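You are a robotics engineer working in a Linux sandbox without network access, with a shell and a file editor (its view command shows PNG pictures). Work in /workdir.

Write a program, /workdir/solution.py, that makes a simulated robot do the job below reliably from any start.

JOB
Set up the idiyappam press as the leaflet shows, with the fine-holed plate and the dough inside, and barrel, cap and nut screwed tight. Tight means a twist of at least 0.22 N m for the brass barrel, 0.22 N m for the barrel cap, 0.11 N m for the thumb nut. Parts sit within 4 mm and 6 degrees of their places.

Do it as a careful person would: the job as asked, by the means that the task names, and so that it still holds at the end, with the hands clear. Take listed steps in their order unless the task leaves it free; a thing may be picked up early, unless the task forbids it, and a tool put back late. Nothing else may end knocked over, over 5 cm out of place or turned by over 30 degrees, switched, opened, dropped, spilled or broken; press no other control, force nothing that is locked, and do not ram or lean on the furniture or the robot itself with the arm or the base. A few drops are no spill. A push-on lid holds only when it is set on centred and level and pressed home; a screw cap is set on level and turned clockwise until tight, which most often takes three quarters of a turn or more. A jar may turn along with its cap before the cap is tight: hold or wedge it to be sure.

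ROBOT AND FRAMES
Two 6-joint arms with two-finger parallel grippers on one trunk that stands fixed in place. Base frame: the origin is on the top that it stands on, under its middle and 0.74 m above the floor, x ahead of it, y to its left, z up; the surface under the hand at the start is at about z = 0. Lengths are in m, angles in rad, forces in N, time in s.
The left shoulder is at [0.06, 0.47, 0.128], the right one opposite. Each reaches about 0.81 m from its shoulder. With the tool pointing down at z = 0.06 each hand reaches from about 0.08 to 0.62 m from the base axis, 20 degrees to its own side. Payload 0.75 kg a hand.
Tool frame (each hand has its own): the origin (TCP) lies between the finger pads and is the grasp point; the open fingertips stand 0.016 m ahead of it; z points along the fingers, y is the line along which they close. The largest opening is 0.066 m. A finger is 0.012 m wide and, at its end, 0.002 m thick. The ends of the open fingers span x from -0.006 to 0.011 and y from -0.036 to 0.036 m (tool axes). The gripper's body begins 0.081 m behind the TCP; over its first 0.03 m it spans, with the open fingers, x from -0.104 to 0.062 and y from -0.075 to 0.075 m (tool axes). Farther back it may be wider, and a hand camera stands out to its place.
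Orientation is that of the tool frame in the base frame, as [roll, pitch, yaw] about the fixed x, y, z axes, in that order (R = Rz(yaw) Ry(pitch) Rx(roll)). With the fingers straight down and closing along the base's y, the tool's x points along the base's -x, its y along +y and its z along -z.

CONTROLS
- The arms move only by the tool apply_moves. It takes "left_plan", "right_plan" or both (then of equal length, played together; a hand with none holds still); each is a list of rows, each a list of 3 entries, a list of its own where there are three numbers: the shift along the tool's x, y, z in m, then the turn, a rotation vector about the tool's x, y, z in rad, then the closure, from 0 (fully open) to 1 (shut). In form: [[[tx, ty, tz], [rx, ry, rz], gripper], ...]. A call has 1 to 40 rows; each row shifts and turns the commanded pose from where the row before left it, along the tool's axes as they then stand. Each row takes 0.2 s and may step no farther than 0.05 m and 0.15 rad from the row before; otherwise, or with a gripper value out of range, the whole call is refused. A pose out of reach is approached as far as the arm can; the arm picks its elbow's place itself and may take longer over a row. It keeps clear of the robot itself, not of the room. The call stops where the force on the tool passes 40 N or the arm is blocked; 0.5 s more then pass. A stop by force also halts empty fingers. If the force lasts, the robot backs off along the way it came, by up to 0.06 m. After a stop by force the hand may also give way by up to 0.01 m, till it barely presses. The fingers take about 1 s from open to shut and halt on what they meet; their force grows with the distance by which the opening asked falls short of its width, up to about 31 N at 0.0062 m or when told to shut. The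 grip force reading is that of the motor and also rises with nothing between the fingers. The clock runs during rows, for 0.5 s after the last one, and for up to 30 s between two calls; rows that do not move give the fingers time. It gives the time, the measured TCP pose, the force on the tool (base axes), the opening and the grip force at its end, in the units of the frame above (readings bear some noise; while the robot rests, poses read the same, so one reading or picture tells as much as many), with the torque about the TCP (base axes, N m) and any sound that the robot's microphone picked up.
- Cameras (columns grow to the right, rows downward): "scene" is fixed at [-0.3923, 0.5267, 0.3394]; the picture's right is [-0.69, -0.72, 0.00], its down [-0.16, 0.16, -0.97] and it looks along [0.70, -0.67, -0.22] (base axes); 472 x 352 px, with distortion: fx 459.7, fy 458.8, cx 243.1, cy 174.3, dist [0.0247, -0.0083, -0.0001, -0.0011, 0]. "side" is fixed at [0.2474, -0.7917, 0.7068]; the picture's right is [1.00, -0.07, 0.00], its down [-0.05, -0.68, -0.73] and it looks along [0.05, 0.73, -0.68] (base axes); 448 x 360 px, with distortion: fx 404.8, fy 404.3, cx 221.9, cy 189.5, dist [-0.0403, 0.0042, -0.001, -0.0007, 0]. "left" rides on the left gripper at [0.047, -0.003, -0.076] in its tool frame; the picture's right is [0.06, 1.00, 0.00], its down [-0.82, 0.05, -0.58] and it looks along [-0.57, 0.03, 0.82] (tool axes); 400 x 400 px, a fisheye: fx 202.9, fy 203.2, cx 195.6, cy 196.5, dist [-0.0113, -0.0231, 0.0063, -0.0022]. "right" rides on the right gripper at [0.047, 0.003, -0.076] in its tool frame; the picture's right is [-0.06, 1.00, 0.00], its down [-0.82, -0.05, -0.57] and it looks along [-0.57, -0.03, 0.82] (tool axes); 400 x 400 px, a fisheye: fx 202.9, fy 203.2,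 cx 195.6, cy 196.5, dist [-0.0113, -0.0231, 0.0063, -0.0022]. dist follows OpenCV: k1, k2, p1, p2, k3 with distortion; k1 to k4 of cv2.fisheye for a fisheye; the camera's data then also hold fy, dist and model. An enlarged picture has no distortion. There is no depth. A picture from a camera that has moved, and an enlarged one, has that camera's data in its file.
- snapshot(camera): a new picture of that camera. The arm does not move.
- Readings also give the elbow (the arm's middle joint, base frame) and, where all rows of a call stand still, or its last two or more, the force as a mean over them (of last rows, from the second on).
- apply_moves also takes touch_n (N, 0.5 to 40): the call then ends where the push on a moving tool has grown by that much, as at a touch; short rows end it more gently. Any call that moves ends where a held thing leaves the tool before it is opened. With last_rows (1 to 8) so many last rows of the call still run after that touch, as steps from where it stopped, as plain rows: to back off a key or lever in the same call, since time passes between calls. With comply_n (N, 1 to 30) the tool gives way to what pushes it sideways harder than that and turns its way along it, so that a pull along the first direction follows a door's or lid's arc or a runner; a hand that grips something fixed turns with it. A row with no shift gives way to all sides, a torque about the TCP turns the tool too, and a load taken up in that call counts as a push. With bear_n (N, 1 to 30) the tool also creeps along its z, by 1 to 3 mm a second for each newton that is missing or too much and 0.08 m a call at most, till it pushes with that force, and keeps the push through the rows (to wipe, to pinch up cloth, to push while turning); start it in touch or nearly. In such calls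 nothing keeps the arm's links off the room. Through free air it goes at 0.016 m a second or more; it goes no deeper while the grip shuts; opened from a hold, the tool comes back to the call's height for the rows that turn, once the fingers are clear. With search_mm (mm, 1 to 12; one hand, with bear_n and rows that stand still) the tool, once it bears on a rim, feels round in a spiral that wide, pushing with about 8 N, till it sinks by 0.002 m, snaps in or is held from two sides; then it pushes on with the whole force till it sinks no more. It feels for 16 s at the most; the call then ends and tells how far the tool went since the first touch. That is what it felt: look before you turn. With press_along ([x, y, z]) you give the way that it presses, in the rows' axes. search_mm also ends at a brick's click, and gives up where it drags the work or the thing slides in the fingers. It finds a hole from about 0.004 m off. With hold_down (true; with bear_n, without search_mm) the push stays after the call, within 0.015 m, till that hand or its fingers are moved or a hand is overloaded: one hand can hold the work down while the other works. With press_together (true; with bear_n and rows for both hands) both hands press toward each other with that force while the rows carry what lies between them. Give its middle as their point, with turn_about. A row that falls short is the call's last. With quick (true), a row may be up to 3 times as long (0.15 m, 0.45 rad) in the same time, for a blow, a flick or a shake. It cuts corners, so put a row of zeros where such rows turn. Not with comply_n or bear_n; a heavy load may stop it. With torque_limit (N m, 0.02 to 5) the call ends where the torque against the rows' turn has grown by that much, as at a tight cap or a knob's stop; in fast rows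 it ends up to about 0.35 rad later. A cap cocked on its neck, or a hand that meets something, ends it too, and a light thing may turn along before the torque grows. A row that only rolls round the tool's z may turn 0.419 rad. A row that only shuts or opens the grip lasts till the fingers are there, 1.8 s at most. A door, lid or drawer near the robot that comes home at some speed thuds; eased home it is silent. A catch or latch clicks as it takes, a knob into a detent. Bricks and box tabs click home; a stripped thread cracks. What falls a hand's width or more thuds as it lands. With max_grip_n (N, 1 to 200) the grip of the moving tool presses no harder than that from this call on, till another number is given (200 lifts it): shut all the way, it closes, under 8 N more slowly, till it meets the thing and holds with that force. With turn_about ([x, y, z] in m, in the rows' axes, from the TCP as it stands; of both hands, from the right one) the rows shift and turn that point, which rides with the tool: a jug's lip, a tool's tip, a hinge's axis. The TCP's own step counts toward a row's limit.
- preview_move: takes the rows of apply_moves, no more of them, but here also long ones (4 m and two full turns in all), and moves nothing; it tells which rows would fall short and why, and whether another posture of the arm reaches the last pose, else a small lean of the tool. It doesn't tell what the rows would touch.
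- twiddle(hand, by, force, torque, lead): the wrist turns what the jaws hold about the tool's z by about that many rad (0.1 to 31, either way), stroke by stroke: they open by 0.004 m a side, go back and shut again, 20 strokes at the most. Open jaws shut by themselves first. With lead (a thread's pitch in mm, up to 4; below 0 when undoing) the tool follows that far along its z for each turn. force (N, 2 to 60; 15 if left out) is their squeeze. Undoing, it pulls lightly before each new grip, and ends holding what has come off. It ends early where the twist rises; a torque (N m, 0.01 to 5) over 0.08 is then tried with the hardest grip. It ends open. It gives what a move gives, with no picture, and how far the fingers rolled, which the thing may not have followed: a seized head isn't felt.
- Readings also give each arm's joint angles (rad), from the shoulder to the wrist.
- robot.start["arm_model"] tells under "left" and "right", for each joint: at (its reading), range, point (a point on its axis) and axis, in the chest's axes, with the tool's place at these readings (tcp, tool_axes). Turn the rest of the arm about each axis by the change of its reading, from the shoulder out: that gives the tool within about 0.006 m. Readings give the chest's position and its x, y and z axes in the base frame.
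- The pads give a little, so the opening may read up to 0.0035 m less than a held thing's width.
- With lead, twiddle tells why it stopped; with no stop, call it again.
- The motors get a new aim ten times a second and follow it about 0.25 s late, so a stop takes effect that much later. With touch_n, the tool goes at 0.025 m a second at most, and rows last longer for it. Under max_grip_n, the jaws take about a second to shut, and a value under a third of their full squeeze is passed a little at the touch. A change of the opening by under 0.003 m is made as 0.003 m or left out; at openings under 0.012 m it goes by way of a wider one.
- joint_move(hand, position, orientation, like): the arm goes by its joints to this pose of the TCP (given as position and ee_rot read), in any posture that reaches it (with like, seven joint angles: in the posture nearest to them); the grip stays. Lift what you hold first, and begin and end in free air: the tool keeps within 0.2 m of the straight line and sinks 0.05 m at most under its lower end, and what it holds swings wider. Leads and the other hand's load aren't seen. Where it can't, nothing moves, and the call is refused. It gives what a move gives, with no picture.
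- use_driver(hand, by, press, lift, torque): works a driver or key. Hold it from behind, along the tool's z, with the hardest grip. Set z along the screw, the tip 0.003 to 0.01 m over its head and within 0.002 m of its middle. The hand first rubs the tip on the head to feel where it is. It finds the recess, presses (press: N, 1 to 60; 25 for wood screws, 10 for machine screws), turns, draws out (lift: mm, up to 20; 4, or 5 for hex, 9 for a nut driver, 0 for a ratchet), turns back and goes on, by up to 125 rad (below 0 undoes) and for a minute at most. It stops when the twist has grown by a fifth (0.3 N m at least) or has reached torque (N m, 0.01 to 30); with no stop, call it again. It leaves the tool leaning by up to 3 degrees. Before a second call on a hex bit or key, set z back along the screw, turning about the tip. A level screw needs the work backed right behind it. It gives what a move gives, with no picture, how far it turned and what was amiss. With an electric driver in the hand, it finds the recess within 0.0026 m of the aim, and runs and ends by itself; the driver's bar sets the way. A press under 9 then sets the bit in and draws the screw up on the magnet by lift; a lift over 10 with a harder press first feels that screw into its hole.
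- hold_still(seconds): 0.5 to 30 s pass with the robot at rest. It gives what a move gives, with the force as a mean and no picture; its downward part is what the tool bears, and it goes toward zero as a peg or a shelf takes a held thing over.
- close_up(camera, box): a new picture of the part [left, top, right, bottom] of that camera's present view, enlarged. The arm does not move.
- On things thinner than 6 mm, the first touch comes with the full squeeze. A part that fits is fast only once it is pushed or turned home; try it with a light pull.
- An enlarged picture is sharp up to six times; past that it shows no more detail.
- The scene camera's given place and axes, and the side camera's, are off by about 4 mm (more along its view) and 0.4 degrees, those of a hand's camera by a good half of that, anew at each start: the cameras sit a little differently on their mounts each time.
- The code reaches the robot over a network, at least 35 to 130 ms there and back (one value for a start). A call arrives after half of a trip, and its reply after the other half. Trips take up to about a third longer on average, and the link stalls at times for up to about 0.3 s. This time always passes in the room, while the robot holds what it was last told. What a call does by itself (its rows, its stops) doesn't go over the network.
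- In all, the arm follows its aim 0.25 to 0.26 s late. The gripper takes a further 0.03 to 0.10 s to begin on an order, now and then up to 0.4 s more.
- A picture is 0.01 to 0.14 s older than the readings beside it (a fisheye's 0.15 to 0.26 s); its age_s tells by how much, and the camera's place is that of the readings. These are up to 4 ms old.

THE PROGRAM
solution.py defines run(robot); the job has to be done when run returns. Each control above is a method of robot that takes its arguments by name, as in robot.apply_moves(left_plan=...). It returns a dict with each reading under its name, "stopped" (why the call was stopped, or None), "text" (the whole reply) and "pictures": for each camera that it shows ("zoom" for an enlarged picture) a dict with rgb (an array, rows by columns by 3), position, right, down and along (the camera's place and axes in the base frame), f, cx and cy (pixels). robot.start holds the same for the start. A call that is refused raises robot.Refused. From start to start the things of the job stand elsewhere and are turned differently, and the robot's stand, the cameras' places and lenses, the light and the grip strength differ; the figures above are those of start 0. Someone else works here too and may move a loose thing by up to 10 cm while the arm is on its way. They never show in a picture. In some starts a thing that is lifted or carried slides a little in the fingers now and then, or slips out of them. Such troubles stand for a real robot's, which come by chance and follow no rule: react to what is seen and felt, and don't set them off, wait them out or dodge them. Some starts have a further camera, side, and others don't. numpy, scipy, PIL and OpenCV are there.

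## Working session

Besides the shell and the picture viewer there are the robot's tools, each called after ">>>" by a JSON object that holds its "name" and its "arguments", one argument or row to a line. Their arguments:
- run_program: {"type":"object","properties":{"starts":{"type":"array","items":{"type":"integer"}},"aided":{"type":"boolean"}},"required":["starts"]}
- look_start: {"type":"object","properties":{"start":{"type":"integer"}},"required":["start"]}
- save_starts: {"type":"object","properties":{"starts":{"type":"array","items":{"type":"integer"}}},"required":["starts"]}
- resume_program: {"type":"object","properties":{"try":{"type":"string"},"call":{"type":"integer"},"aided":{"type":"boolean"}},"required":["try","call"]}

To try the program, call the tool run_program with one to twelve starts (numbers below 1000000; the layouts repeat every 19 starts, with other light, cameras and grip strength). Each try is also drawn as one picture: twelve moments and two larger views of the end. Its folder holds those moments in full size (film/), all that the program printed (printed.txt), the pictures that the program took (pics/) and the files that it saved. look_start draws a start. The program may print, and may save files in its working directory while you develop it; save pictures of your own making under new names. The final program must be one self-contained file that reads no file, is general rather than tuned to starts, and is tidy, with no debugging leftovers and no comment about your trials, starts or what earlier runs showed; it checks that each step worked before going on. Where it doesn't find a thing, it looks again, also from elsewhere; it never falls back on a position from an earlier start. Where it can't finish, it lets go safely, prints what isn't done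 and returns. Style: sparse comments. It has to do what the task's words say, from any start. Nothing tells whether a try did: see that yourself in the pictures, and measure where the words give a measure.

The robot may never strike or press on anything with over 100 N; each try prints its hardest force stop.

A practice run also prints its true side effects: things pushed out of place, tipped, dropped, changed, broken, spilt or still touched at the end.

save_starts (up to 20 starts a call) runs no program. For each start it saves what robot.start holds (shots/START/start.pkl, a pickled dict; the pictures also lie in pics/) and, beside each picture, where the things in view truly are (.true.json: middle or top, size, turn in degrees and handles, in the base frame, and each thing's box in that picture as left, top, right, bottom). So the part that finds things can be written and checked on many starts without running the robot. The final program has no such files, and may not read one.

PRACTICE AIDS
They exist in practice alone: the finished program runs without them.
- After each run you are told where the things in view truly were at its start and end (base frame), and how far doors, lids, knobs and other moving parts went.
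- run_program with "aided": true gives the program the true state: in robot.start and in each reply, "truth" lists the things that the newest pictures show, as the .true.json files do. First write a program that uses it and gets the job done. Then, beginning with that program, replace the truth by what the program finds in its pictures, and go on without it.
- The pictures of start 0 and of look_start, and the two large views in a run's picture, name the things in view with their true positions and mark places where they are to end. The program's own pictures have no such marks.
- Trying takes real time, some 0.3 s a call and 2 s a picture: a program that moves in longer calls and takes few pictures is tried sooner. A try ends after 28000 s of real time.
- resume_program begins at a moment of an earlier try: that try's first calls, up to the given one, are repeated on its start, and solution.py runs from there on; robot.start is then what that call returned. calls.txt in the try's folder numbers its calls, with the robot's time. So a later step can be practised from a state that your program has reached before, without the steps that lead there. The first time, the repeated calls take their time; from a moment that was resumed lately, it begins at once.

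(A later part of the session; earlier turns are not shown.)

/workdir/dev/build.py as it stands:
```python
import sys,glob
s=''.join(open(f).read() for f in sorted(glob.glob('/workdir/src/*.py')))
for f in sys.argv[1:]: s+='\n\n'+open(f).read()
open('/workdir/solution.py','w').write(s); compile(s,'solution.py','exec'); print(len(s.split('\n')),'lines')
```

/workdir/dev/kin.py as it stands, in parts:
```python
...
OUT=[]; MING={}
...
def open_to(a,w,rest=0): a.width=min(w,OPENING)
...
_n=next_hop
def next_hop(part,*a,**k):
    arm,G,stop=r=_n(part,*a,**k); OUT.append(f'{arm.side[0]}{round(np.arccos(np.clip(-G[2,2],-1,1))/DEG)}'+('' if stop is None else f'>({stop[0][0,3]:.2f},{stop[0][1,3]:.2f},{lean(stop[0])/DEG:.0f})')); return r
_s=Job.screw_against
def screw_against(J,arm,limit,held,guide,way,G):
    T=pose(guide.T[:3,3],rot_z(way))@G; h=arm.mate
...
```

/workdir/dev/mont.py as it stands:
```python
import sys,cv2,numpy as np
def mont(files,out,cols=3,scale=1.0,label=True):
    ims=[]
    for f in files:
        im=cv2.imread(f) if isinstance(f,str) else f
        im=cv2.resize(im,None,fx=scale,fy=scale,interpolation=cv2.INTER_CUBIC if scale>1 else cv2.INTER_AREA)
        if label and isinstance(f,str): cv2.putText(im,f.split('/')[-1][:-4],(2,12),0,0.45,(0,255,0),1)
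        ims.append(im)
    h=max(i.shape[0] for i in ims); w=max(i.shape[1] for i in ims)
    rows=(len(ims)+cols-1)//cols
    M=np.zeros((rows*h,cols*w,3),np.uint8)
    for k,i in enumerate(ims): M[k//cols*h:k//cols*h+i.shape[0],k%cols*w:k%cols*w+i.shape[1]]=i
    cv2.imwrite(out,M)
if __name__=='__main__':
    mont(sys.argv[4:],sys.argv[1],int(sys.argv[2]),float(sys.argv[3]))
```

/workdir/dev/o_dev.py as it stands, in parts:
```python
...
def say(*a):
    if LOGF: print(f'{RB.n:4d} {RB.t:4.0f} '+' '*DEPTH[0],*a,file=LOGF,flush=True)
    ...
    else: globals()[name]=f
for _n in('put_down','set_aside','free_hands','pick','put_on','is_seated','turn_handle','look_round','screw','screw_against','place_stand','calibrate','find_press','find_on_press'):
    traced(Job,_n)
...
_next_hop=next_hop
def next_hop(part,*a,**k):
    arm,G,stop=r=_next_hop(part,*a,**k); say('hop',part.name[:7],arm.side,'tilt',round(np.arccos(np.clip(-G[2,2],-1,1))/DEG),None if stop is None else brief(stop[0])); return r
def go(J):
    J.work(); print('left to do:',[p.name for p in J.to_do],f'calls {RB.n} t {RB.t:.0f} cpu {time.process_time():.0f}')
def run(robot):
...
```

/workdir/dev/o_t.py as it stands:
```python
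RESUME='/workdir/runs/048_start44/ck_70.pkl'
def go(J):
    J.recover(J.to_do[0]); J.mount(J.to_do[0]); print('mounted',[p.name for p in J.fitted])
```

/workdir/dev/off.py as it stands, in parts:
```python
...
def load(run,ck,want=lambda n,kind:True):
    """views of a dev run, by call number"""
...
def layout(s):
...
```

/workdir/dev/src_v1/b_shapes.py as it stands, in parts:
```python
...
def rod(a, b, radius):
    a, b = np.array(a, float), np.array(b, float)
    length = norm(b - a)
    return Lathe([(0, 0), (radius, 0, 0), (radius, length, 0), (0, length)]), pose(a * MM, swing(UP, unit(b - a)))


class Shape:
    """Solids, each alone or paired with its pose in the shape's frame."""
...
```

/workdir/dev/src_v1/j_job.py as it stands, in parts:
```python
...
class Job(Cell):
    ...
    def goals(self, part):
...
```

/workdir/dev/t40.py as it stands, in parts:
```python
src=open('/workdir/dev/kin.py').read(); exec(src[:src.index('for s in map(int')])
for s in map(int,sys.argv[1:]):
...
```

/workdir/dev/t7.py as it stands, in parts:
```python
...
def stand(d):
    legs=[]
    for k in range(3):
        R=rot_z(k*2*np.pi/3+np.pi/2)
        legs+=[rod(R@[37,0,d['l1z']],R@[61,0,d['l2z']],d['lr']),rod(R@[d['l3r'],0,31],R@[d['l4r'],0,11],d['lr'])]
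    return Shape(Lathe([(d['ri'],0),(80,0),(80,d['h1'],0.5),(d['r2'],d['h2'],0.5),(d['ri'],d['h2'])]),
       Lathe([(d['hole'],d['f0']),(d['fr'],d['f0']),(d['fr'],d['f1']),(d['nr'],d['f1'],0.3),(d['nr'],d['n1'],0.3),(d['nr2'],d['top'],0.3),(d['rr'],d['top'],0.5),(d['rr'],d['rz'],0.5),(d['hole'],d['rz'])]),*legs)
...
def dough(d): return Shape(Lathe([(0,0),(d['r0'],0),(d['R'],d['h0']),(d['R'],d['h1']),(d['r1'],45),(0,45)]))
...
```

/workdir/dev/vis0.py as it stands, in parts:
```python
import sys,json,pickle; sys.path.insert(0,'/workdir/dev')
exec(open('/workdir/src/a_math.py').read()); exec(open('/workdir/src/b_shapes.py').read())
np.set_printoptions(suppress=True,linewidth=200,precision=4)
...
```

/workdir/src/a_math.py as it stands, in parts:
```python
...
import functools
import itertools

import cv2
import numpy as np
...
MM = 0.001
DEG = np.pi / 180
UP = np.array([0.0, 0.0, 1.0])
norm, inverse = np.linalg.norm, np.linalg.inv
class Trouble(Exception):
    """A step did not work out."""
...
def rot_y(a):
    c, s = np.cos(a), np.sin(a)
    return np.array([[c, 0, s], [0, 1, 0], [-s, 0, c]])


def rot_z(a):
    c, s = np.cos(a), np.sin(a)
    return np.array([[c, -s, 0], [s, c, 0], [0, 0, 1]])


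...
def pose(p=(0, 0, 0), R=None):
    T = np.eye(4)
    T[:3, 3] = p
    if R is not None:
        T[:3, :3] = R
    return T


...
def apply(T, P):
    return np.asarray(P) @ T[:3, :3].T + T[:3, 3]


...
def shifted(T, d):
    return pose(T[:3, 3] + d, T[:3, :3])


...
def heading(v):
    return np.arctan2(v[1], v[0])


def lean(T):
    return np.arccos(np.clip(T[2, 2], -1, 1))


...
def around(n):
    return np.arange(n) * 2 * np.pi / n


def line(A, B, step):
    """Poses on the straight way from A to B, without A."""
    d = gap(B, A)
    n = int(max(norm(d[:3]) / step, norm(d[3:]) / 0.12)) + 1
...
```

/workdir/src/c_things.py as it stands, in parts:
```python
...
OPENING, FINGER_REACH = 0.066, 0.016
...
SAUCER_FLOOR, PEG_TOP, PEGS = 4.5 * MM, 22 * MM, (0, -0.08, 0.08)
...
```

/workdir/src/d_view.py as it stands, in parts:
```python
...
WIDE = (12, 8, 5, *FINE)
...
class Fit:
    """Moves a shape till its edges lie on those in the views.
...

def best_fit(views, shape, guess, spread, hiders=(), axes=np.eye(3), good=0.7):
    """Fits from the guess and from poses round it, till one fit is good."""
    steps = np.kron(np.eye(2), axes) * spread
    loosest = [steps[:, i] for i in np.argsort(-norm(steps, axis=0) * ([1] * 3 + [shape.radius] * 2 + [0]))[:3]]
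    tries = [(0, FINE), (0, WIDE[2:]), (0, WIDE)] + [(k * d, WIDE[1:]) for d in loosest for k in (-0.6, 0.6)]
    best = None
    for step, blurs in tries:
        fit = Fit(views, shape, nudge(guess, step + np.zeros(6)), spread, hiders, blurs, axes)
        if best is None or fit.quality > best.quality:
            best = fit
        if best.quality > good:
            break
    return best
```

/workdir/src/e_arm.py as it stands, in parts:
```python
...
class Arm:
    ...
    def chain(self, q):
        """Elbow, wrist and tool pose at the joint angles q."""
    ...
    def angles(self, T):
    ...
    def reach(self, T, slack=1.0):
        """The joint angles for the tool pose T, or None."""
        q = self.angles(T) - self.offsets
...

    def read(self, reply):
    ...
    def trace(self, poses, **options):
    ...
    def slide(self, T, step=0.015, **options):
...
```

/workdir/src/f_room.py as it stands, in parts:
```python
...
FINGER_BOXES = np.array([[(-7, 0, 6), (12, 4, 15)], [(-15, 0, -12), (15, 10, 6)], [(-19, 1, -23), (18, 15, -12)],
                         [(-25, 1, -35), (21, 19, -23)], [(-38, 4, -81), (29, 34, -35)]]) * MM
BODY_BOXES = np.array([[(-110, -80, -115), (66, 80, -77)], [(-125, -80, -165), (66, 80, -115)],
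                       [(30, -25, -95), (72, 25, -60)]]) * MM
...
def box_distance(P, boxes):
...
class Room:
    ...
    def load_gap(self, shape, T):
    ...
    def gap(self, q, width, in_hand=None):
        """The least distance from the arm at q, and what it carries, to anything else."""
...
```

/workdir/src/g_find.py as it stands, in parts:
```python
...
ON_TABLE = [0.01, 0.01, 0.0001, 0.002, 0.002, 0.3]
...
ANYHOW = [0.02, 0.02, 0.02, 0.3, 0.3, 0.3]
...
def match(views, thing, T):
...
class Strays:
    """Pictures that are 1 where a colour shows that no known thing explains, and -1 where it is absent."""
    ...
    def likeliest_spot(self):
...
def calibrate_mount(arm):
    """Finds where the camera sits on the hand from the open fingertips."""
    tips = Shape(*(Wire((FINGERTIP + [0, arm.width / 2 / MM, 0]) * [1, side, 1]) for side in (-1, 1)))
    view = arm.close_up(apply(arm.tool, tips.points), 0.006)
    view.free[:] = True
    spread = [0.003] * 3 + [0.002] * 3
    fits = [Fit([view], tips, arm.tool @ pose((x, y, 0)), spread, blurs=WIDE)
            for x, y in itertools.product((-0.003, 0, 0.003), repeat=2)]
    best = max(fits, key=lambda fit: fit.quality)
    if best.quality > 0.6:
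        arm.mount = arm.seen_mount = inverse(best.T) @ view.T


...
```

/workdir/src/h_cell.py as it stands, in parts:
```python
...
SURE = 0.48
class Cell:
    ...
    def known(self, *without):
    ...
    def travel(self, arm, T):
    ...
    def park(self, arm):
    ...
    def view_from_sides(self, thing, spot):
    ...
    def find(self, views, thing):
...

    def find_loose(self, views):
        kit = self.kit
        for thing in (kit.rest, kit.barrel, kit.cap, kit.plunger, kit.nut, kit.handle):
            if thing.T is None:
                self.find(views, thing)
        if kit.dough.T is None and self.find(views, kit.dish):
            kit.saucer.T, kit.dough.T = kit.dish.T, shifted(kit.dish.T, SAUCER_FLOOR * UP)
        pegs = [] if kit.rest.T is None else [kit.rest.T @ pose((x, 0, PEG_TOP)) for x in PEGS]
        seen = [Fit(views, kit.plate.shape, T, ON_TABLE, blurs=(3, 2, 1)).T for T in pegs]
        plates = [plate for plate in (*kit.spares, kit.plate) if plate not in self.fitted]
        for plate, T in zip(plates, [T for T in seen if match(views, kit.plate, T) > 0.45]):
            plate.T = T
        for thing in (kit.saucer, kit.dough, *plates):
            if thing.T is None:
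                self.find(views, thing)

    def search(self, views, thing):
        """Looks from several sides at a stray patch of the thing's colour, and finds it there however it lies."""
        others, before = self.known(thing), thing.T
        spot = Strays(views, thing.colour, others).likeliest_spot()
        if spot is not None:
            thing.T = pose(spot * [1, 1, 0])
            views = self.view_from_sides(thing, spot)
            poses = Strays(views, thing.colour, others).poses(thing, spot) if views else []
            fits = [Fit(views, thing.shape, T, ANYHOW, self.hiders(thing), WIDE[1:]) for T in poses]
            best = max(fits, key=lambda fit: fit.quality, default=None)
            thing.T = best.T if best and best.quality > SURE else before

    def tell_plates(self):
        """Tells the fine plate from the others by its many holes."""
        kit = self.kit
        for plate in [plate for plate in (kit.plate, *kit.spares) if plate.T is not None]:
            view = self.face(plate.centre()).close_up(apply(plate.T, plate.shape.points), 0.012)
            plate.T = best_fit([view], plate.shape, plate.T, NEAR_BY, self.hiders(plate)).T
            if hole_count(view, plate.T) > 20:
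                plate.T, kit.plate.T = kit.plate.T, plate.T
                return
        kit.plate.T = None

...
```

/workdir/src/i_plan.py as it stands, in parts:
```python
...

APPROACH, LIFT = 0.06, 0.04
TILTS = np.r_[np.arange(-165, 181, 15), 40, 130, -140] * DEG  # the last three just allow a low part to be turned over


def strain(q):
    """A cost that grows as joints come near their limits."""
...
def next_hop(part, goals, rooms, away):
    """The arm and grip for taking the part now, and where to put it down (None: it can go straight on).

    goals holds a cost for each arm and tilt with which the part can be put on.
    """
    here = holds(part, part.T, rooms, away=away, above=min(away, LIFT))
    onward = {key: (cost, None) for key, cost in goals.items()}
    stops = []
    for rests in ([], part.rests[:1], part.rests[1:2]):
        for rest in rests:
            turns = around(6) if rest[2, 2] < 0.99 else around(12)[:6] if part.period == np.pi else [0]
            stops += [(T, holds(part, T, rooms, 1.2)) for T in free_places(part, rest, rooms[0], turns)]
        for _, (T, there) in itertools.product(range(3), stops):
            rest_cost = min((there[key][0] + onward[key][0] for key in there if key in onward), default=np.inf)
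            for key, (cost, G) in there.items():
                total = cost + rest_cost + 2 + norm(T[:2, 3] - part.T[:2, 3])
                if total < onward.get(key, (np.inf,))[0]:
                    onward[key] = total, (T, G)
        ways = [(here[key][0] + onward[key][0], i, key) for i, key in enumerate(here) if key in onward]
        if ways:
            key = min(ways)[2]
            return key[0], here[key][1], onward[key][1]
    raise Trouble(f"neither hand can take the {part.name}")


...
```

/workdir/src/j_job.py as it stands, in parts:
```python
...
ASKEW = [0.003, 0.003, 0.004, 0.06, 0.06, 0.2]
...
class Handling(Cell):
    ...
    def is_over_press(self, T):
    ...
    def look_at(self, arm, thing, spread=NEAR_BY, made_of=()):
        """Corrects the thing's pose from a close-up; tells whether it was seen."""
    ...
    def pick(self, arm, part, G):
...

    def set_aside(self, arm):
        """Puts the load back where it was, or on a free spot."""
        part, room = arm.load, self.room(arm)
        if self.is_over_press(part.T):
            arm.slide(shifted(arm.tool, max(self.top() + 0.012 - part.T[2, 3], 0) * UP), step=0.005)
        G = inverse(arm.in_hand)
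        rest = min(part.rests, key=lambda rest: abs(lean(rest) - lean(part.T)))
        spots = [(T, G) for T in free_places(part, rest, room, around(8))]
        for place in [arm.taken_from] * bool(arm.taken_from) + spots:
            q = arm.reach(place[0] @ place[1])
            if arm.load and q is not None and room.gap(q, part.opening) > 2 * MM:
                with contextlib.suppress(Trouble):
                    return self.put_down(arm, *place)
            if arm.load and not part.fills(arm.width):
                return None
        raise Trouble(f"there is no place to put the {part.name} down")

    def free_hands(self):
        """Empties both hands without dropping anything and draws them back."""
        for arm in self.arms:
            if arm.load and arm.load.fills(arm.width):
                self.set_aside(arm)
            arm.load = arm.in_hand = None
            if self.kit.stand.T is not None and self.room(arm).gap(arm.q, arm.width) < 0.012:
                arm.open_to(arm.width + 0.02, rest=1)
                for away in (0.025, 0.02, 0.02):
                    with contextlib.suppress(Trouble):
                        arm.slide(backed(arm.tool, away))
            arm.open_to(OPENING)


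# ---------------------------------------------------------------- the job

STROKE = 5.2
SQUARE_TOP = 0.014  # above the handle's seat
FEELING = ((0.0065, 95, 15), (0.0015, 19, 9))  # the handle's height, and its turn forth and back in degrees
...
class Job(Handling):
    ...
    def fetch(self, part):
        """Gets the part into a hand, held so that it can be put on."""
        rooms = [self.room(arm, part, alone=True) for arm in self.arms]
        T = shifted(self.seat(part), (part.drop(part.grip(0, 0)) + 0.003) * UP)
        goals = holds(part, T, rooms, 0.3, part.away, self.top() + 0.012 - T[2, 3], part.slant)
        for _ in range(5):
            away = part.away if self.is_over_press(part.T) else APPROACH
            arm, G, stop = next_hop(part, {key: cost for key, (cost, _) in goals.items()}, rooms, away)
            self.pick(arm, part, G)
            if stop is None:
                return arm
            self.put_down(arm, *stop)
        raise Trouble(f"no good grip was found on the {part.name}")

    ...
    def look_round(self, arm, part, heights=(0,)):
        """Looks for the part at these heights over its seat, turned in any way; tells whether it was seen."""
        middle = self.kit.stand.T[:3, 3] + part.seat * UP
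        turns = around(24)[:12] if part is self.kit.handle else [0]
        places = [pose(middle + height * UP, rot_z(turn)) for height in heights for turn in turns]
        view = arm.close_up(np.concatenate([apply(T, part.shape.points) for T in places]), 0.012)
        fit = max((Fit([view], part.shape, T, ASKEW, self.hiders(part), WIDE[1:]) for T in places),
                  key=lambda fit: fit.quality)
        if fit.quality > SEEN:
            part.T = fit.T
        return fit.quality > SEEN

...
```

```bash
cd /workdir && python3 - <<'EOF'
def sub(f,a,b):
    s=open(f).read(); assert s.count(a)==1,(f,a,s.count(a)); open(f,'w').write(s.replace(a,b))
H='src/h_cell.py'
s=open(H).read(); a=s.index('    def find_loose('); b=s.index('    def tell_plates(')
s=s[:a]+'''    def find_loose(self, views):
        """Finds the things that rest on the table, the dough on its saucer and the plates on their pegs."""
        kit = self.kit
        for thing in (kit.rest, kit.barrel, kit.cap, kit.plunger, kit.nut, kit.handle):
            if thing.T is None:
                self.find(views, thing)
        if kit.dough.T is None and self.find(views, kit.dish):
            kit.saucer.T, kit.dough.T = kit.dish.T, shifted(kit.dish.T, SAUCER_FLOOR * UP)
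        for thing in (kit.saucer, kit.dough):
            if thing.T is None:
                self.find(views, thing)
        pegs = [] if kit.rest.T is None else [kit.rest.T @ pose((x, 0, PEG_TOP)) for x in PEGS]
        seen = [Fit(views, kit.plate.shape, T, ON_TABLE, blurs=(3, 2, 1)).T for T in pegs]
        plates = [plate for plate in (*kit.spares, kit.plate) if plate not in self.fitted]
        for plate, T in zip(plates, [T for T in seen if match(views, kit.plate, T) > 0.45]):
            plate.T = T

    def search(self, views, thing):
        """Looks from several sides at a stray patch of the thing's colour, and finds it there however it lies."""
        others, hiders, before = self.known(thing), self.hiders(thing), thing.T
        spot = Strays(views, thing.colour, others).likeliest_spot()
        if spot is None:
            return
        thing.T = pose(spot * [1, 1, 0])
        views = self.view_from_sides(thing, spot)
        poses = Strays(views, thing.colour, others).poses(thing, spot) if views else []
        fits = sorted((Fit(views, thing.shape, T, ANYHOW, hiders, WIDE[1:]) for T in poses), key=quality)
        fits = sorted((best_fit(views, thing.shape, fit.T, ANYHOW, hiders) for fit in fits[-4:]), key=quality)
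        thing.T = fits[-1].T if fits and fits[-1].quality > SURE else before

'''+s[b:]
open(H,'w').write(s)
sub('src/d_view.py','def best_fit(','quality = operator.attrgetter("quality")\n\n\ndef best_fit(')
sub('src/a_math.py','import itertools\n','import itertools\nimport operator\n')
sub('src/g_find.py','key=lambda fit: fit.quality','key=quality')
sub('src/j_job.py','''        fit = max((Fit([view], part.shape, T, ASKEW, self.hiders(part), WIDE[1:]) for T in places),
                  key=lambda fit: fit.quality)''','''        fit = max((Fit([view], part.shape, T, ASKEW, self.hiders(part), WIDE[1:]) for T in places), key=quality)''')
EOF
python3 dev/build.py dev/o_dev.py dev/o_t.py
```

```text
2047 lines
```

>>> {"name": "resume_program", "arguments": {
  "try": "048_start44",
  "call": 70,
  "aided": true
}}

```text
start 44: the program ran to its end; ended at 358 s after 86 calls; force stops 0; side effects: none; picture: runs/054_start44/film.png
truly, at the start (base frame, m): press stand middle [0.223, -0.086, 0.036], turned 87.0 degrees; fine-holed plate middle [0.299, 0.144, 0.026], turned -90.0 degrees; dough roll middle [0.075, 0.196, 0.027], turned -117.0 degrees; brass plunger middle [0.138, -0.225, 0.053], turned -68.0 degrees; cross handle middle [0.363, -0.087, 0.008], turned 94.0 degrees; brass barrel middle [0.149, 0.047, 0.029], turned -1.0 degrees; barrel cap middle [0.195, -0.331, 0.012], turned -96.0 degrees; thumb nut middle [0.384, -0.345, 0.01], turned -144.0 degrees; slotted plate middle [0.298, 0.064, 0.026], turned -60.0 degrees; plate rest middle [0.299, 0.144, 0.011], turned -90.0 degrees; star plate middle [0.299, 0.224, 0.026], turned -90.0 degrees; leaflet middle [0.541, -0.122, 0.133], turned -85.0 degrees; steel saucer middle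 [0.075, 0.196, 0.006], turned -117.0 degrees
truly, at the end (base frame, m): press stand middle [0.223, -0.086, 0.036], turned 87.0 degrees; fine-holed plate middle [0.223, -0.087, 0.072], turned -69.0 degrees; dough roll middle [0.075, 0.196, 0.027], turned -117.0 degrees; brass plunger middle [0.138, -0.225, 0.053], turned -68.0 degrees; cross handle middle [0.363, -0.087, 0.008], turned 94.0 degrees; brass barrel middle [0.149, 0.047, 0.029], turned -1.0 degrees; barrel cap middle [0.195, -0.331, 0.012], turned -96.0 degrees; thumb nut middle [0.384, -0.345, 0.01], turned -144.0 degrees; slotted plate middle [0.298, 0.064, 0.026], turned -60.0 degrees; plate rest middle [0.299, 0.144, 0.011], turned -90.0 degrees; leaflet middle [0.541, -0.122, 0.133], turned -85.0 degrees; steel canister middle [0.59, 0.47, 0.068], turned -76.0 degrees; star plate middle [0.299, 0.224, 0.026], turned -90.0 degrees; steel saucer middle [0.075, 0.196, 0.006], turned -117.0 degrees
mounted ['fine-holed plate']
```

```bash
cd /workdir && python3 dev/lg.py 054_start44 115 300 | cut -c1-200
```

```text
# 054_start44
119 272 find_press (.,.,.,.)
119 272 -> find_press True
119 272 search (.,.,.,.) fine-ho
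128 317 spot [0.24 -0.02 0.02] views 4
128 317 == viewed from 119: ck_128
128 317 fit fine-ho q0.74 d [-0. -0. 0. -0.2 -0. 0. ] at [226. -12.7 11.2] L0.3 err [4. -0.6 0.2]
128 317 fit fine-ho q0.74 d [0. -0. 0. -0.1 -0.1 0. ] at [226. -12.7 11.2] L0.3 err [4. -0.6 0.2]
128 317 fit fine-ho q0.74 d [-0. -0. -0. 0.2 0.2 0. ] at [226. -12.7 11.2] L0.3 err [4. -0.6 0.2]
128 317 fit fine-ho q0.74 d [0. -0. -0. 0.2 0.1 0. ] at [226. -12.7 11.2] L0.3 err [4. -0.6 0.2]
128 317 -> search fine-ho [4 -1 0] [226 -13 11]L0 true [0.222, -0.012, 0.015] yaw -34.0 tilt 0
130 327 fit fine-ho q0.73 d [-0.1 0. -0.9 -0. -0. 0. ] at [225.8 -12.6 10.2] L0.3 err [3.8 -0.6 -0.8]
130 327 hole_count . [226 -13 10]L0
130 327 -> hole_count 61
130 327 -> take_stock stand [5 1 1] fine-ho [4 -1 -1] barrel [3 -1 0] dough [4 -1 0] plunger [5 1 0] cap [6 1 0] handle [4 0 0] nut [7 1 -1] leaflet [7 0 -1] plate r [3 -1 -5] saucer [3 -1 -
130 327 == mount fine-holed plate: ck_130
130 327 mount fine-ho
130 327 place_stand
130 327 hop fine-ho right tilt 0 None
130 327 pick right fine-ho [-3 1 20]L180
133 333 fit fine-ho q0.74 d [-0.2 0.3 0.2 0. -0.1 0.2] at [225.6 -12.3 10.4] L0.3 err [3.6 -0.3 -0.6]
135 335 fit fine-ho q0.77 d [-0.1 -0.3 0. 0. -0.1 0.3] at [225.5 -12.6 10.5] L0.4 err [3.5 -0.6 -0.5]
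137 337 fit fine-ho q0.80 d [0.1 0.1 -0.3 -0. -0.1 0.2] at [225.6 -12.5 10.2] L0.5 err [3.6 -0.5 -0.8]
137 337 close_on right fine-ho
138 339 -> close_on w44.7
140 340 fit fine-ho q0.79 d [0. -0. 0.2 0. 0.1 0. ] at [225.7 -13.7 49.4] L0.5 err [3.6 0.3 -0.6]
140 340 put_on right fine-ho
142 344 fit fine-ho q0.79 d [0. -0. -0. -0.1 0. 0. ] at [273.6 -56.6 83.3] L0.3 err [4.6 0.4 -0.7]
143 344 fit stand q0.75 d [-0.5 -0.8 -0.7 0. -0.1 -0.3] at [227.6 -86.1 -0.7] L0.1 err [4.6 -0. -0.2]
145 347 fit fine-ho q0.75 d [-0. -0.1 0.1 -0.3 0.1 0. ] at [226.7 -86.7 83.5] L0.1 err [3.7 0.3 -0.5]
145 347 lower right [228 -86 74]L0
148 351 -> lower True left [-0.2 0.7 -0. -0.1 0. -0. ]
151 353 entry [-0.3 0.2 5.6 0. 0.3 -0.1]
151 353 insert right fine-ho [228 -86 67]L0
151 353 lower right [228 -86 72]L0 0
152 354 -> lower True left [-0. -0.3 -0.1 0.1 0.2 -0.1]
152 354 -> insert True
154 358 is_seated right fine-ho 0.000
155 358 fit stand q0.75 d [0. 0.1 -0.4 -0. -0.1 0.4] at [227.7 -86. -0.4] L0.1 err [4.6 0.1 0.1]
156 358 fit fine-ho q0.79 d [0. -0.4 -0.2 -0.1 -0.2 -0. ] at [227.6 -86.4 67.4] L0.3 err [4.6 0.6 -0.6]
156 358 -> is_seated True
156 358 -> mount true [0.223, -0.087, 0.072] yaw -69.0 tilt 0
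```

```bash
cd /workdir && cat > dev/t67.py <<'EOF'
exec(open('/workdir/dev/off.py').read())
res=pickle.load(open('runs/052_start15/res.pkl','rb'))
J=layout(15); arm=J.arms[1]; K=J.kit
room=J.room(arm,K.nut,alone=True); base=room.points
def gaps(q,T):
    el,wr,_=arm.chain(q); out=[]
    for r1,r2 in ((105,68),(95,55),(90,45)):
        P=Shape(rod((0,0,0),(0,0,15),r1),rod((0,0,15),(0,0,90),r2),grain=8).points+arm.shoulder*[1,1,0]
        room.points=P; Q=(P-T[:3,3])@T[:3,:3]
        out+=[box_distance(Q,BODY_BOXES),box_distance(np.c_[Q[:,0],np.abs(Q[:,1])-0.033,Q[:,2]],FINGER_BOXES)]
    room.points=base
    return np.array(out)*1e3
ok=[r for r in res if r[0]==0]; print(len(ok),len(res))
for r in ok+sorted([r for r in res if 0<r[0]<1],key=lambda r:r[0])[:40:3]: print(f'{r[0]:.3f} lean {r[1]:.0f} way {r[2]:.0f} roll {r[3]:.0f}',r[4],gaps(r[4],r[5]).round(),f'{room.gap(r[4],0.066)*1e3:.0f}')
print([(t.name,t.T[:2,3].round(3)) for t in J.known()])
EOF
python3 dev/t67.py; ls shots/15/pics
```

```text
25 260
0.000 lean 68 way 217 roll 273 [1.23 0.25 2.51 0.54 1.5  1.82] [11. 12. 20. 21. 25. 26.] 0
0.000 lean 62 way 218 roll 84 [ 1.28  0.16  2.53  0.54  1.46 -1.43] [20. 23. 33. 33. 38. 38.] 0
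0.000 lean 69 way 220 roll 271 [1.26 0.28 2.49 0.52 1.53 1.79] [18. 16. 27. 25. 32. 30.] 0
0.000 lean 57 way 204 roll 276 [1.16 0.02 2.66 0.62 1.35 2.  ] [ 0.  1.  0.  6.  7. 11.] 0
0.000 lean 66 way 207 roll 86 [ 1.14  0.19  2.58  0.6   1.44 -1.41] [10. 18. 22. 27. 30. 32.] 0
0.000 lean 52 way 207 roll 109 [ 1.28  0.    2.62  0.63  1.3  -0.85] [15. 12. 28. 20. 37. 25.] 0
0.000 lean 42 way 199 roll 106 [ 1.32 -0.19  2.71  0.65  1.18 -0.73] [ 4. 16. 17. 20. 27. 23.] 6
0.000 lean 57 way 216 roll 289 [1.31 0.1  2.56 0.56 1.39 2.2 ] [10.  9. 22. 16. 31. 21.] 0
0.000 lean 64 way 222 roll 268 [1.29 0.21 2.51 0.5  1.48 1.75] [23. 16. 32. 27. 36. 32.] 0
0.000 lean 47 way 196 roll 97 [ 1.22 -0.17  2.73  0.67  1.23 -0.95] [ 0. 10. 12. 15. 23. 19.] 0
0.000 lean 58 way 209 roll 95 [ 1.23  0.08  2.6   0.6   1.38 -1.19] [14. 18. 27. 28. 34. 33.] 0
0.000 lean 49 way 206 roll 111 [ 1.3  -0.04  2.63  0.63  1.27 -0.79] [13. 13. 26. 20. 36. 24.] 0
0.000 lean 60 way 209 roll 284 [1.21 0.11 2.59 0.6  1.39 2.09] [ 0.  1. 11.  9. 20. 14.] 0
0.000 lean 61 way 215 roll 91 [ 1.27  0.14  2.55  0.57  1.43 -1.28] [19. 22. 32. 32. 42. 37.] 0
0.000 lean 51 way 208 roll 273 [ 1.25 -0.06  2.66  0.59  1.31  2.  ] [ 0.  6.  3. 14. 10. 19.] 0
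0.000 lean 51 way 209 roll 273 [ 1.26 -0.05  2.66  0.58  1.32  1.99] [ 0.  6.  4. 16. 12. 20.] 0
0.000 lean 45 way 207 roll 80 [ 1.3  -0.17  2.7   0.59  1.26 -1.29] [ 0. 21.  9. 31. 18. 36.] 0
0.000 lean 51 way 203 roll 103 [ 1.25 -0.05  2.66  0.64  1.28 -0.93] [ 9. 10. 22. 18. 32. 23.] 0
0.000 lean 56 way 214 roll 88 [ 1.29  0.06  2.59  0.56  1.38 -1.3 ] [14. 22. 26. 32. 35. 37.] 8
0.000 lean 65 way 215 roll 89 [ 1.24  0.21  2.53  0.57  1.47 -1.35] [21. 22. 33. 32. 38. 37.] 0
0.000 lean 49 way 204 roll 102 [ 1.26 -0.07  2.66  0.64  1.27 -0.94] [ 9. 11. 22. 20. 32. 24.] 2
0.000 lean 55 way 214 roll 303 [1.32 0.09 2.56 0.59 1.36 2.47] [ 4. 12. 16. 19. 26. 21.] 0
0.000 lean 44 way 194 roll 83 [ 1.22 -0.26  2.77  0.66  1.21 -1.15] [ 0. 12.  4. 21. 14. 25.] 0
0.000 lean 44 way 203 roll 285 [ 1.3  -0.17  2.7   0.62  1.23  2.34] [ 0. 11.  0. 17.  1. 18.] 0
0.000 lean 57 way 204 roll 295 [1.19 0.06 2.62 0.64 1.34 2.32] [ 0.  6.  1. 10.  9. 12.] 0
0.004 lean 50 way 201 roll 87 [ 1.2  -0.1   2.7   0.64  1.29 -1.21] [ 0. 14. 11. 23. 21. 28.] 0
0.004 lean 62 way 218 roll 265 [1.25 0.16 2.55 0.52 1.45 1.72] [14. 16. 25. 25. 31. 29.] 0
0.006 lean 48 way 200 roll 117 [ 1.26 -0.08  2.67  0.67  1.23 -0.64] [10. 14. 23. 17. 33. 19.] 0
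0.007 lean 54 way 207 roll 90 [ 1.23  0.    2.64  0.61  1.34 -1.23] [ 6. 18. 19. 28. 29. 33.] 6
0.007 lean 46 way 195 roll 109 [ 1.23 -0.15  2.71  0.68  1.2  -0.73] [ 3. 13. 16. 15. 26. 17.] 0
0.009 lean 51 way 189 roll 93 [ 1.09 -0.14  2.76  0.72  1.25 -1.08] [ 0.  4.  6.  8. 16. 12.] 0
0.011 lean 61 way 215 roll 264 [1.23 0.14 2.57 0.53 1.43 1.71] [ 8. 13. 19. 22. 26. 27.] 0
0.014 lean 54 way 204 roll 359 [ 1.23  0.14  2.57  0.66  1.28 -2.84] [23. 10. 32. 15. 36. 19.] 0
0.014 lean 37 way 185 roll 73 [ 1.29 -0.46  2.84  0.67  1.12 -1.08] [ 0. 16.  0. 21.  6. 25.] 0
0.015 lean 54 way 211 roll 326 [1.3  0.07 2.58 0.61 1.33 2.89] [10. 13. 18. 21. 25. 25.] 2
0.016 lean 46 way 200 roll 259 [ 1.21 -0.21  2.75  0.61  1.25  1.86] [ 0.  5.  0. 14.  0. 18.] 0
0.016 lean 52 way 203 roll 354 [ 1.24  0.09  2.59  0.66  1.26 -2.89] [21. 10. 33. 15. 38. 19.] 0
0.017 lean 56 way 209 roll 328 [1.27 0.1  2.57 0.63 1.34 2.91] [ 9. 14. 18. 22. 25. 25.] 1
0.018 lean 54 way 191 roll 287 [ 1.06 -0.06  2.73  0.71  1.28  2.23] [0. 3. 0. 5. 0. 6.] 0
[('stand', array([ 0.19, -0.03])), ('fine-holed plate', array([0.29, 0.23])), ('barrel', array([0.09, 0.13])), ('dough', array([0.1 , 0.31])), ('plunger', array([ 0.18, -0.21])), ('cap', array([ 0.08, -0.26])), ('handle', array([ 0.26, -0.3 ])), ('nut', array([-0.01, -0.36])), ('leaflet', array([ 0.49, -0.09])), ('plate rest', array([0.29, 0.23])), ('saucer', array([0.1 , 0.31])), ('spare plate', array([0.27, 0.15])), ('spare plate', array([0.31, 0.31]))]
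000_left.json
000_left.png
000_left.true.json
000_right.json
000_right.png
000_right.true.json
000_scene.json
000_scene.png
000_scene.true.json
000_side.json
000_side.png
000_side.true.json
```

```bash
cd /workdir && python3 - <<'EOF'
def sub(f,a,b):
    s=open(f).read(); assert s.count(a)==1,(f,a,s.count(a)); open(f,'w').write(s.replace(a,b))
I='src/i_plan.py'
sub(I,'''    """The arm and grip for taking the part now, and where to put it down (None: it can go straight on).

    goals holds a cost for each arm and tilt with which the part can be put on.
''','''    """The arm and grip for taking the part now and where to put it down (None: it can go straight on), or None.

    goals holds a cost for each arm and tilt with which the part can be put on.
''')
sub(I,'''    raise Trouble(f"neither hand can take the {part.name}")
''','''    return None


def rakes(part, rooms):
    """Ways to draw the part toward the table's middle under one fingertip: cost, arm, tool pose and shift."""
    centre = part.centre()
    top = np.r_[centre[:2], apply(part.T, part.shape.points)[:, 2].max()]
    for room, way, slope, side in itertools.product(rooms, around(48), (0.7, 0.85, 1.0, 1.15), (-1, 1)):
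        R = rot_z(way) @ rot_y(np.pi - slope) @ rot_z(side * np.pi / 2)
        tip = (3.5 * MM, side * (OPENING / 2 + 2 * MM), FINGER_REACH)
        tool = pose(top + 4 * MM * rot_z(way)[:, 0] - R @ tip, R)
        for veer in (-0.5, 0, 0.5) if room.arm.reach(tool, 0.3) is not None else ():
            shift = -0.08 * rot_z(way + veer)[:, 0]
            qs = [room.arm.reach(shifted(tool, d), 0.3) for d in (0, LIFT * UP, shift / 2, shift)]
            gain = norm(centre - MIDDLE) - norm(centre + shift - MIDDLE)
            if gain > 0.02 and all(q is not None for q in qs) and np.ptp(qs, axis=0).max() < 1:
                clear = min(room.gap(q, OPENING) for q in qs)
                space = min(room.load_gap(part.shape, T) for T in line(part.T, shifted(part.T, shift), 0.02))
                if min(clear, space) > 3 * MM:
                    yield strain(qs[0]) + 3 * np.exp(-clear / 0.01) + abs(veer) - 10 * gain, room.arm, tool, shift
''')
sub(I,"APPROACH, LIFT = 0.06, 0.04\n","APPROACH, LIFT = 0.06, 0.04\nMIDDLE = np.array([0.28, 0, 0])\n")
J='src/j_job.py'
sub(J,'''            arm, G, stop = next_hop(part, {key: cost for key, (cost, _) in goals.items()}, rooms, away)
            self.pick(arm, part, G)
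''','''            hop = next_hop(part, {key: cost for key, (cost, _) in goals.items()}, rooms, away)
            if hop is None:
                self.draw_out(part, rooms)
                continue
            arm, G, stop = hop
            self.pick(arm, part, G)
''')
sub(J,'''    def set_aside(self, arm):''','''    def draw_out(self, part, rooms):
        """Slides a part that no hand can take to an opener place, with a fingertip pressed lightly on its top."""
        ways = [] if self.is_over_press(part.T) else list(rakes(part, rooms))
        if not ways:
            raise Trouble(f"neither hand can take the {part.name}")
        _, arm, tool, shift = min(ways, key=lambda way: way[0])
        self.park(arm.mate)
        arm.open_to(OPENING)
        self.travel(arm, shifted(tool, LIFT * UP))
        for height in (0.015, 0.004, -0.004):
            before = part.centre()
            if not self.look_at(arm, part):
                raise Trouble(f"the {part.name} is not where it was")
            tool = shifted(tool, part.centre() - before)
            arm.slide(shifted(tool, height * UP), step=0.004, rest=2, free=height > 0)
        arm.trace(line(shifted(tool, -0.004 * UP), shifted(tool, shift - 0.004 * UP), 0.004), rest=1, free=False)
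        arm.slide(shifted(tool, shift + LIFT * UP), rest=2)
        part.T = shifted(part.T, shift)
        if not self.look_at(arm, part):
            raise Trouble(f"the {part.name} did not follow the fingertip")

    def set_aside(self, arm):''')
for f in ('dev/o_dev.py','dev/kin.py'):
    s=open(f).read()
    s=s.replace("    arm,G,stop=r=_next_hop(part,*a,**k); ","    r=_next_hop(part,*a,**k)\n    if r is None: say('hop none'); return r\n    arm,G,stop=r; ")
    s=s.replace("    arm,G,stop=r=_n(part,*a,**k); ","    r=_n(part,*a,**k)\n    if r is None: OUT.append('RAKE'); return r\n    arm,G,stop=r; ")
    s=s.replace("for _n in('put_down',","for _n in('draw_out','put_down',")
    open(f,'w').write(s)
EOF
cat >> dev/t68.py <<'EOF'
exec(open('/workdir/dev/off.py').read())
J=layout(15); K=J.kit
for p in K.parts[:-1]: p.T=K.stand.T@pose(p.seat*UP)
rooms=[J.room(a,K.nut,alone=True) for a in J.arms]
t=time.time(); W=sorted(rakes(K.nut,rooms),key=lambda w:w[0]); print(len(W),time.time()-t)
for c,arm,tool,shift in W[:6]: print(f'{c:.2f}',arm.side,arm.reach(tool,0),round(heading(tool[:3,2])/DEG)%360,round(180-lean(tool)/DEG),tool[:3,3],shift,rooms[1].gap(arm.reach(tool,0),OPENING))
EOF
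python3 dev/t68.py; OMP_NUM_THREADS=1 python3 dev/kin.py 15
```

```text
0 1.3137164115905762
15 moved 0 t339 n161 cpu42 fine: l15 v1.0 barr: l60 v1.0 doug: l15 v1.0 plun: r0 v1.0 cap: r15>(0.19,-0.18,0) r0 v1.0 hand: r0 v1.0 nut: RAKE TROUBLE neither hand can take the nut
```

```bash
cd /workdir && cat >> dev/t68.py <<'EOF'
part=K.nut; room=rooms[1]; arm=room.arm; centre=part.centre(); top=np.r_[centre[:2],0.019]
for way in np.arange(200,235,7.5)*DEG:
  for slope in (0.85,1.0,1.15):
    for side in (-1,1):
        R=rot_z(way)@rot_y(np.pi-slope)@rot_z(side*np.pi/2); tip=(3.5*MM,side*(OPENING/2+2*MM),FINGER_REACH)
        tool=pose(top+4*MM*rot_z(way)[:,0]-R@tip,R); q=arm.angles(tool)
        print(round(way/DEG),slope,side,tool[:3,3],q,arm.reach(tool,0.3) is not None,f'{room.gap(q,OPENING)*1e3:.0f}')
EOF
python3 dev/t68.py | head -32
```

```text
0 1.238736629486084
200 0.85 -1 [ 0.02 -0.35  0.  ] [1.02 0.14 2.66 0.54 1.14 1.81] True -32
200 0.85 1 [ 0.02 -0.34  0.  ] [ 1.05  0.15  2.64  0.56  1.14 -1.32] True -32
200 1.0 -1 [ 0.02 -0.35 -0.  ] [0.98 0.3  2.61 0.56 1.2  1.72] True -39
200 1.0 1 [ 0.02 -0.34 -0.  ] [ 1.    0.3   2.59  0.58  1.2  -1.41] True -39
200 1.15 -1 [ 0.02 -0.35 -0.01] [0.95 0.45 2.56 0.57 1.26 1.65] True -48
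200 1.15 1 [ 0.02 -0.34 -0.01] [ 0.98  0.45  2.55  0.59  1.27 -1.48] True -48
208 0.85 -1 [ 0.02 -0.34  0.  ] [1.11 0.16 2.6  0.5  1.17 1.81] True -32
208 0.85 1 [ 0.02 -0.34  0.  ] [ 1.14  0.17  2.59  0.52  1.17 -1.32] True -32
208 1.0 -1 [ 0.02 -0.35 -0.  ] [1.07 0.31 2.56 0.52 1.23 1.73] True -39
208 1.0 1 [ 0.02 -0.34 -0.  ] [ 1.1   0.32  2.54  0.54  1.24 -1.4 ] True -39
208 1.15 -1 [ 0.02 -0.35 -0.01] [1.05 0.46 2.51 0.53 1.3  1.67] True -48
208 1.15 1 [ 0.01 -0.34 -0.01] [ 1.07  0.46  2.49  0.55  1.31 -1.46] True -48
215 0.85 -1 [ 0.02 -0.34  0.  ] [1.2  0.19 2.55 0.46 1.2  1.8 ] True -32
215 0.85 1 [ 0.02 -0.33  0.  ] [ 1.22  0.2   2.54  0.48  1.2  -1.33] True -32
215 1.0 -1 [ 0.02 -0.34 -0.  ] [1.16 0.33 2.5  0.48 1.27 1.74] True -39
215 1.0 1 [ 0.02 -0.34 -0.  ] [ 1.19  0.34  2.49  0.5   1.27 -1.39] True -39
215 1.15 -1 [ 0.02 -0.34 -0.01] [1.14 0.47 2.45 0.49 1.34 1.68] True -48
215 1.15 1 [ 0.01 -0.34 -0.01] [ 1.16  0.47  2.44  0.51  1.34 -1.45] True -48
222 0.85 -1 [ 0.02 -0.34  0.  ] [1.28 0.21 2.51 0.42 1.23 1.8 ] True -32
222 0.85 1 [ 0.01 -0.33  0.  ] [ 1.3   0.22  2.49  0.44  1.23 -1.33] True -32
222 1.0 -1 [ 0.02 -0.34 -0.  ] [1.25 0.35 2.46 0.44 1.3  1.74] True -39
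222 1.0 1 [ 0.01 -0.33 -0.  ] [ 1.27  0.36  2.44  0.46  1.3  -1.39] True -39
222 1.15 -1 [ 0.01 -0.34 -0.01] [1.23 0.48 2.41 0.45 1.37 1.69] True -48
222 1.15 1 [ 0.01 -0.34 -0.01] [ 1.25  0.49  2.39  0.47  1.38 -1.44] True -48
230 0.85 -1 [ 0.02 -0.33  0.  ] [1.36 0.23 2.46 0.38 1.25 1.78] False -32
230 0.85 1 [ 0.01 -0.33  0.  ] [ 1.39  0.24  2.45  0.4   1.26 -1.34] False -32
230 1.0 -1 [ 0.02 -0.34 -0.  ] [1.33 0.37 2.41 0.4  1.33 1.73] False -39
230 1.0 1 [ 0.01 -0.33 -0.  ] [ 1.36  0.37  2.4   0.42  1.33 -1.4 ] False -39
230 1.15 -1 [ 0.01 -0.34 -0.01] [1.32 0.5  2.36 0.41 1.41 1.69] False -48
230 1.15 1 [ 0.01 -0.33 -0.01] [ 1.34  0.5   2.35  0.43  1.41 -1.44] False -48
```

```bash
cd /workdir && sed -i 's/tip = (3.5 \* MM, side \* (OPENING/tip = (3.5 * MM, -side * (OPENING/; s/around(48), (0.7, 0.85, 1.0, 1.15), (-1, 1)/around(48), (0.7, 0.85, 1.0), (-1, 1)/' src/i_plan.py && python3 dev/t68.py | head -7; OMP_NUM_THREADS=1 python3 dev/kin.py 15
```

```text
10 0.6394753456115723
0.62 right [ 1.31  0.04  2.58  0.54  1.43 -1.26] 218 57 [-0.02 -0.36  0.06] [ 0.06  0.05 -0.  ] 0.018532045284622687
0.74 right [ 1.23  0.01  2.62  0.59  1.41 -1.25] 210 57 [-0.02 -0.36  0.06] [ 0.07  0.04 -0.  ] 0.010165400768095603
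0.76 right [1.28 0.03 2.59 0.52 1.44 1.87] 218 57 [-0.01 -0.36  0.06] [ 0.06  0.05 -0.  ] 0.011725875210320291
1.12 right [ 1.31  0.04  2.58  0.54  1.43 -1.26] 218 57 [-0.02 -0.36  0.06] [ 0.03  0.07 -0.  ] 0.018532045284622687
1.18 right [ 1.23  0.01  2.62  0.59  1.41 -1.25] 210 57 [-0.02 -0.36  0.06] [ 0.04  0.07 -0.  ] 0.010165400768095603
1.27 right [1.28 0.03 2.59 0.52 1.44 1.87] 218 57 [-0.01 -0.36  0.06] [ 0.03  0.07 -0.  ] 0.011725875210320291
15 moved 0 t547 n233 cpu41 fine: l15 v1.0 barr: l60 v1.0 doug: l15 v1.0 plun: r0 v1.0 cap: r15>(0.19,-0.18,0) r0 v1.0 hand: r0 v1.0 nut: RAKE r15 v1.0 [plun 230 cam-1 sl-0.00 st0.1] turn80 [hand 240 cam+1 sl-0.00 st0.0] turn15 handle 0
```

```bash
cd /workdir && python3 dev/build.py dev/o_dev.py && rm -rf /tmp/src_bak4 && cp -r src /tmp/src_bak4
```

```text
2089 lines
```

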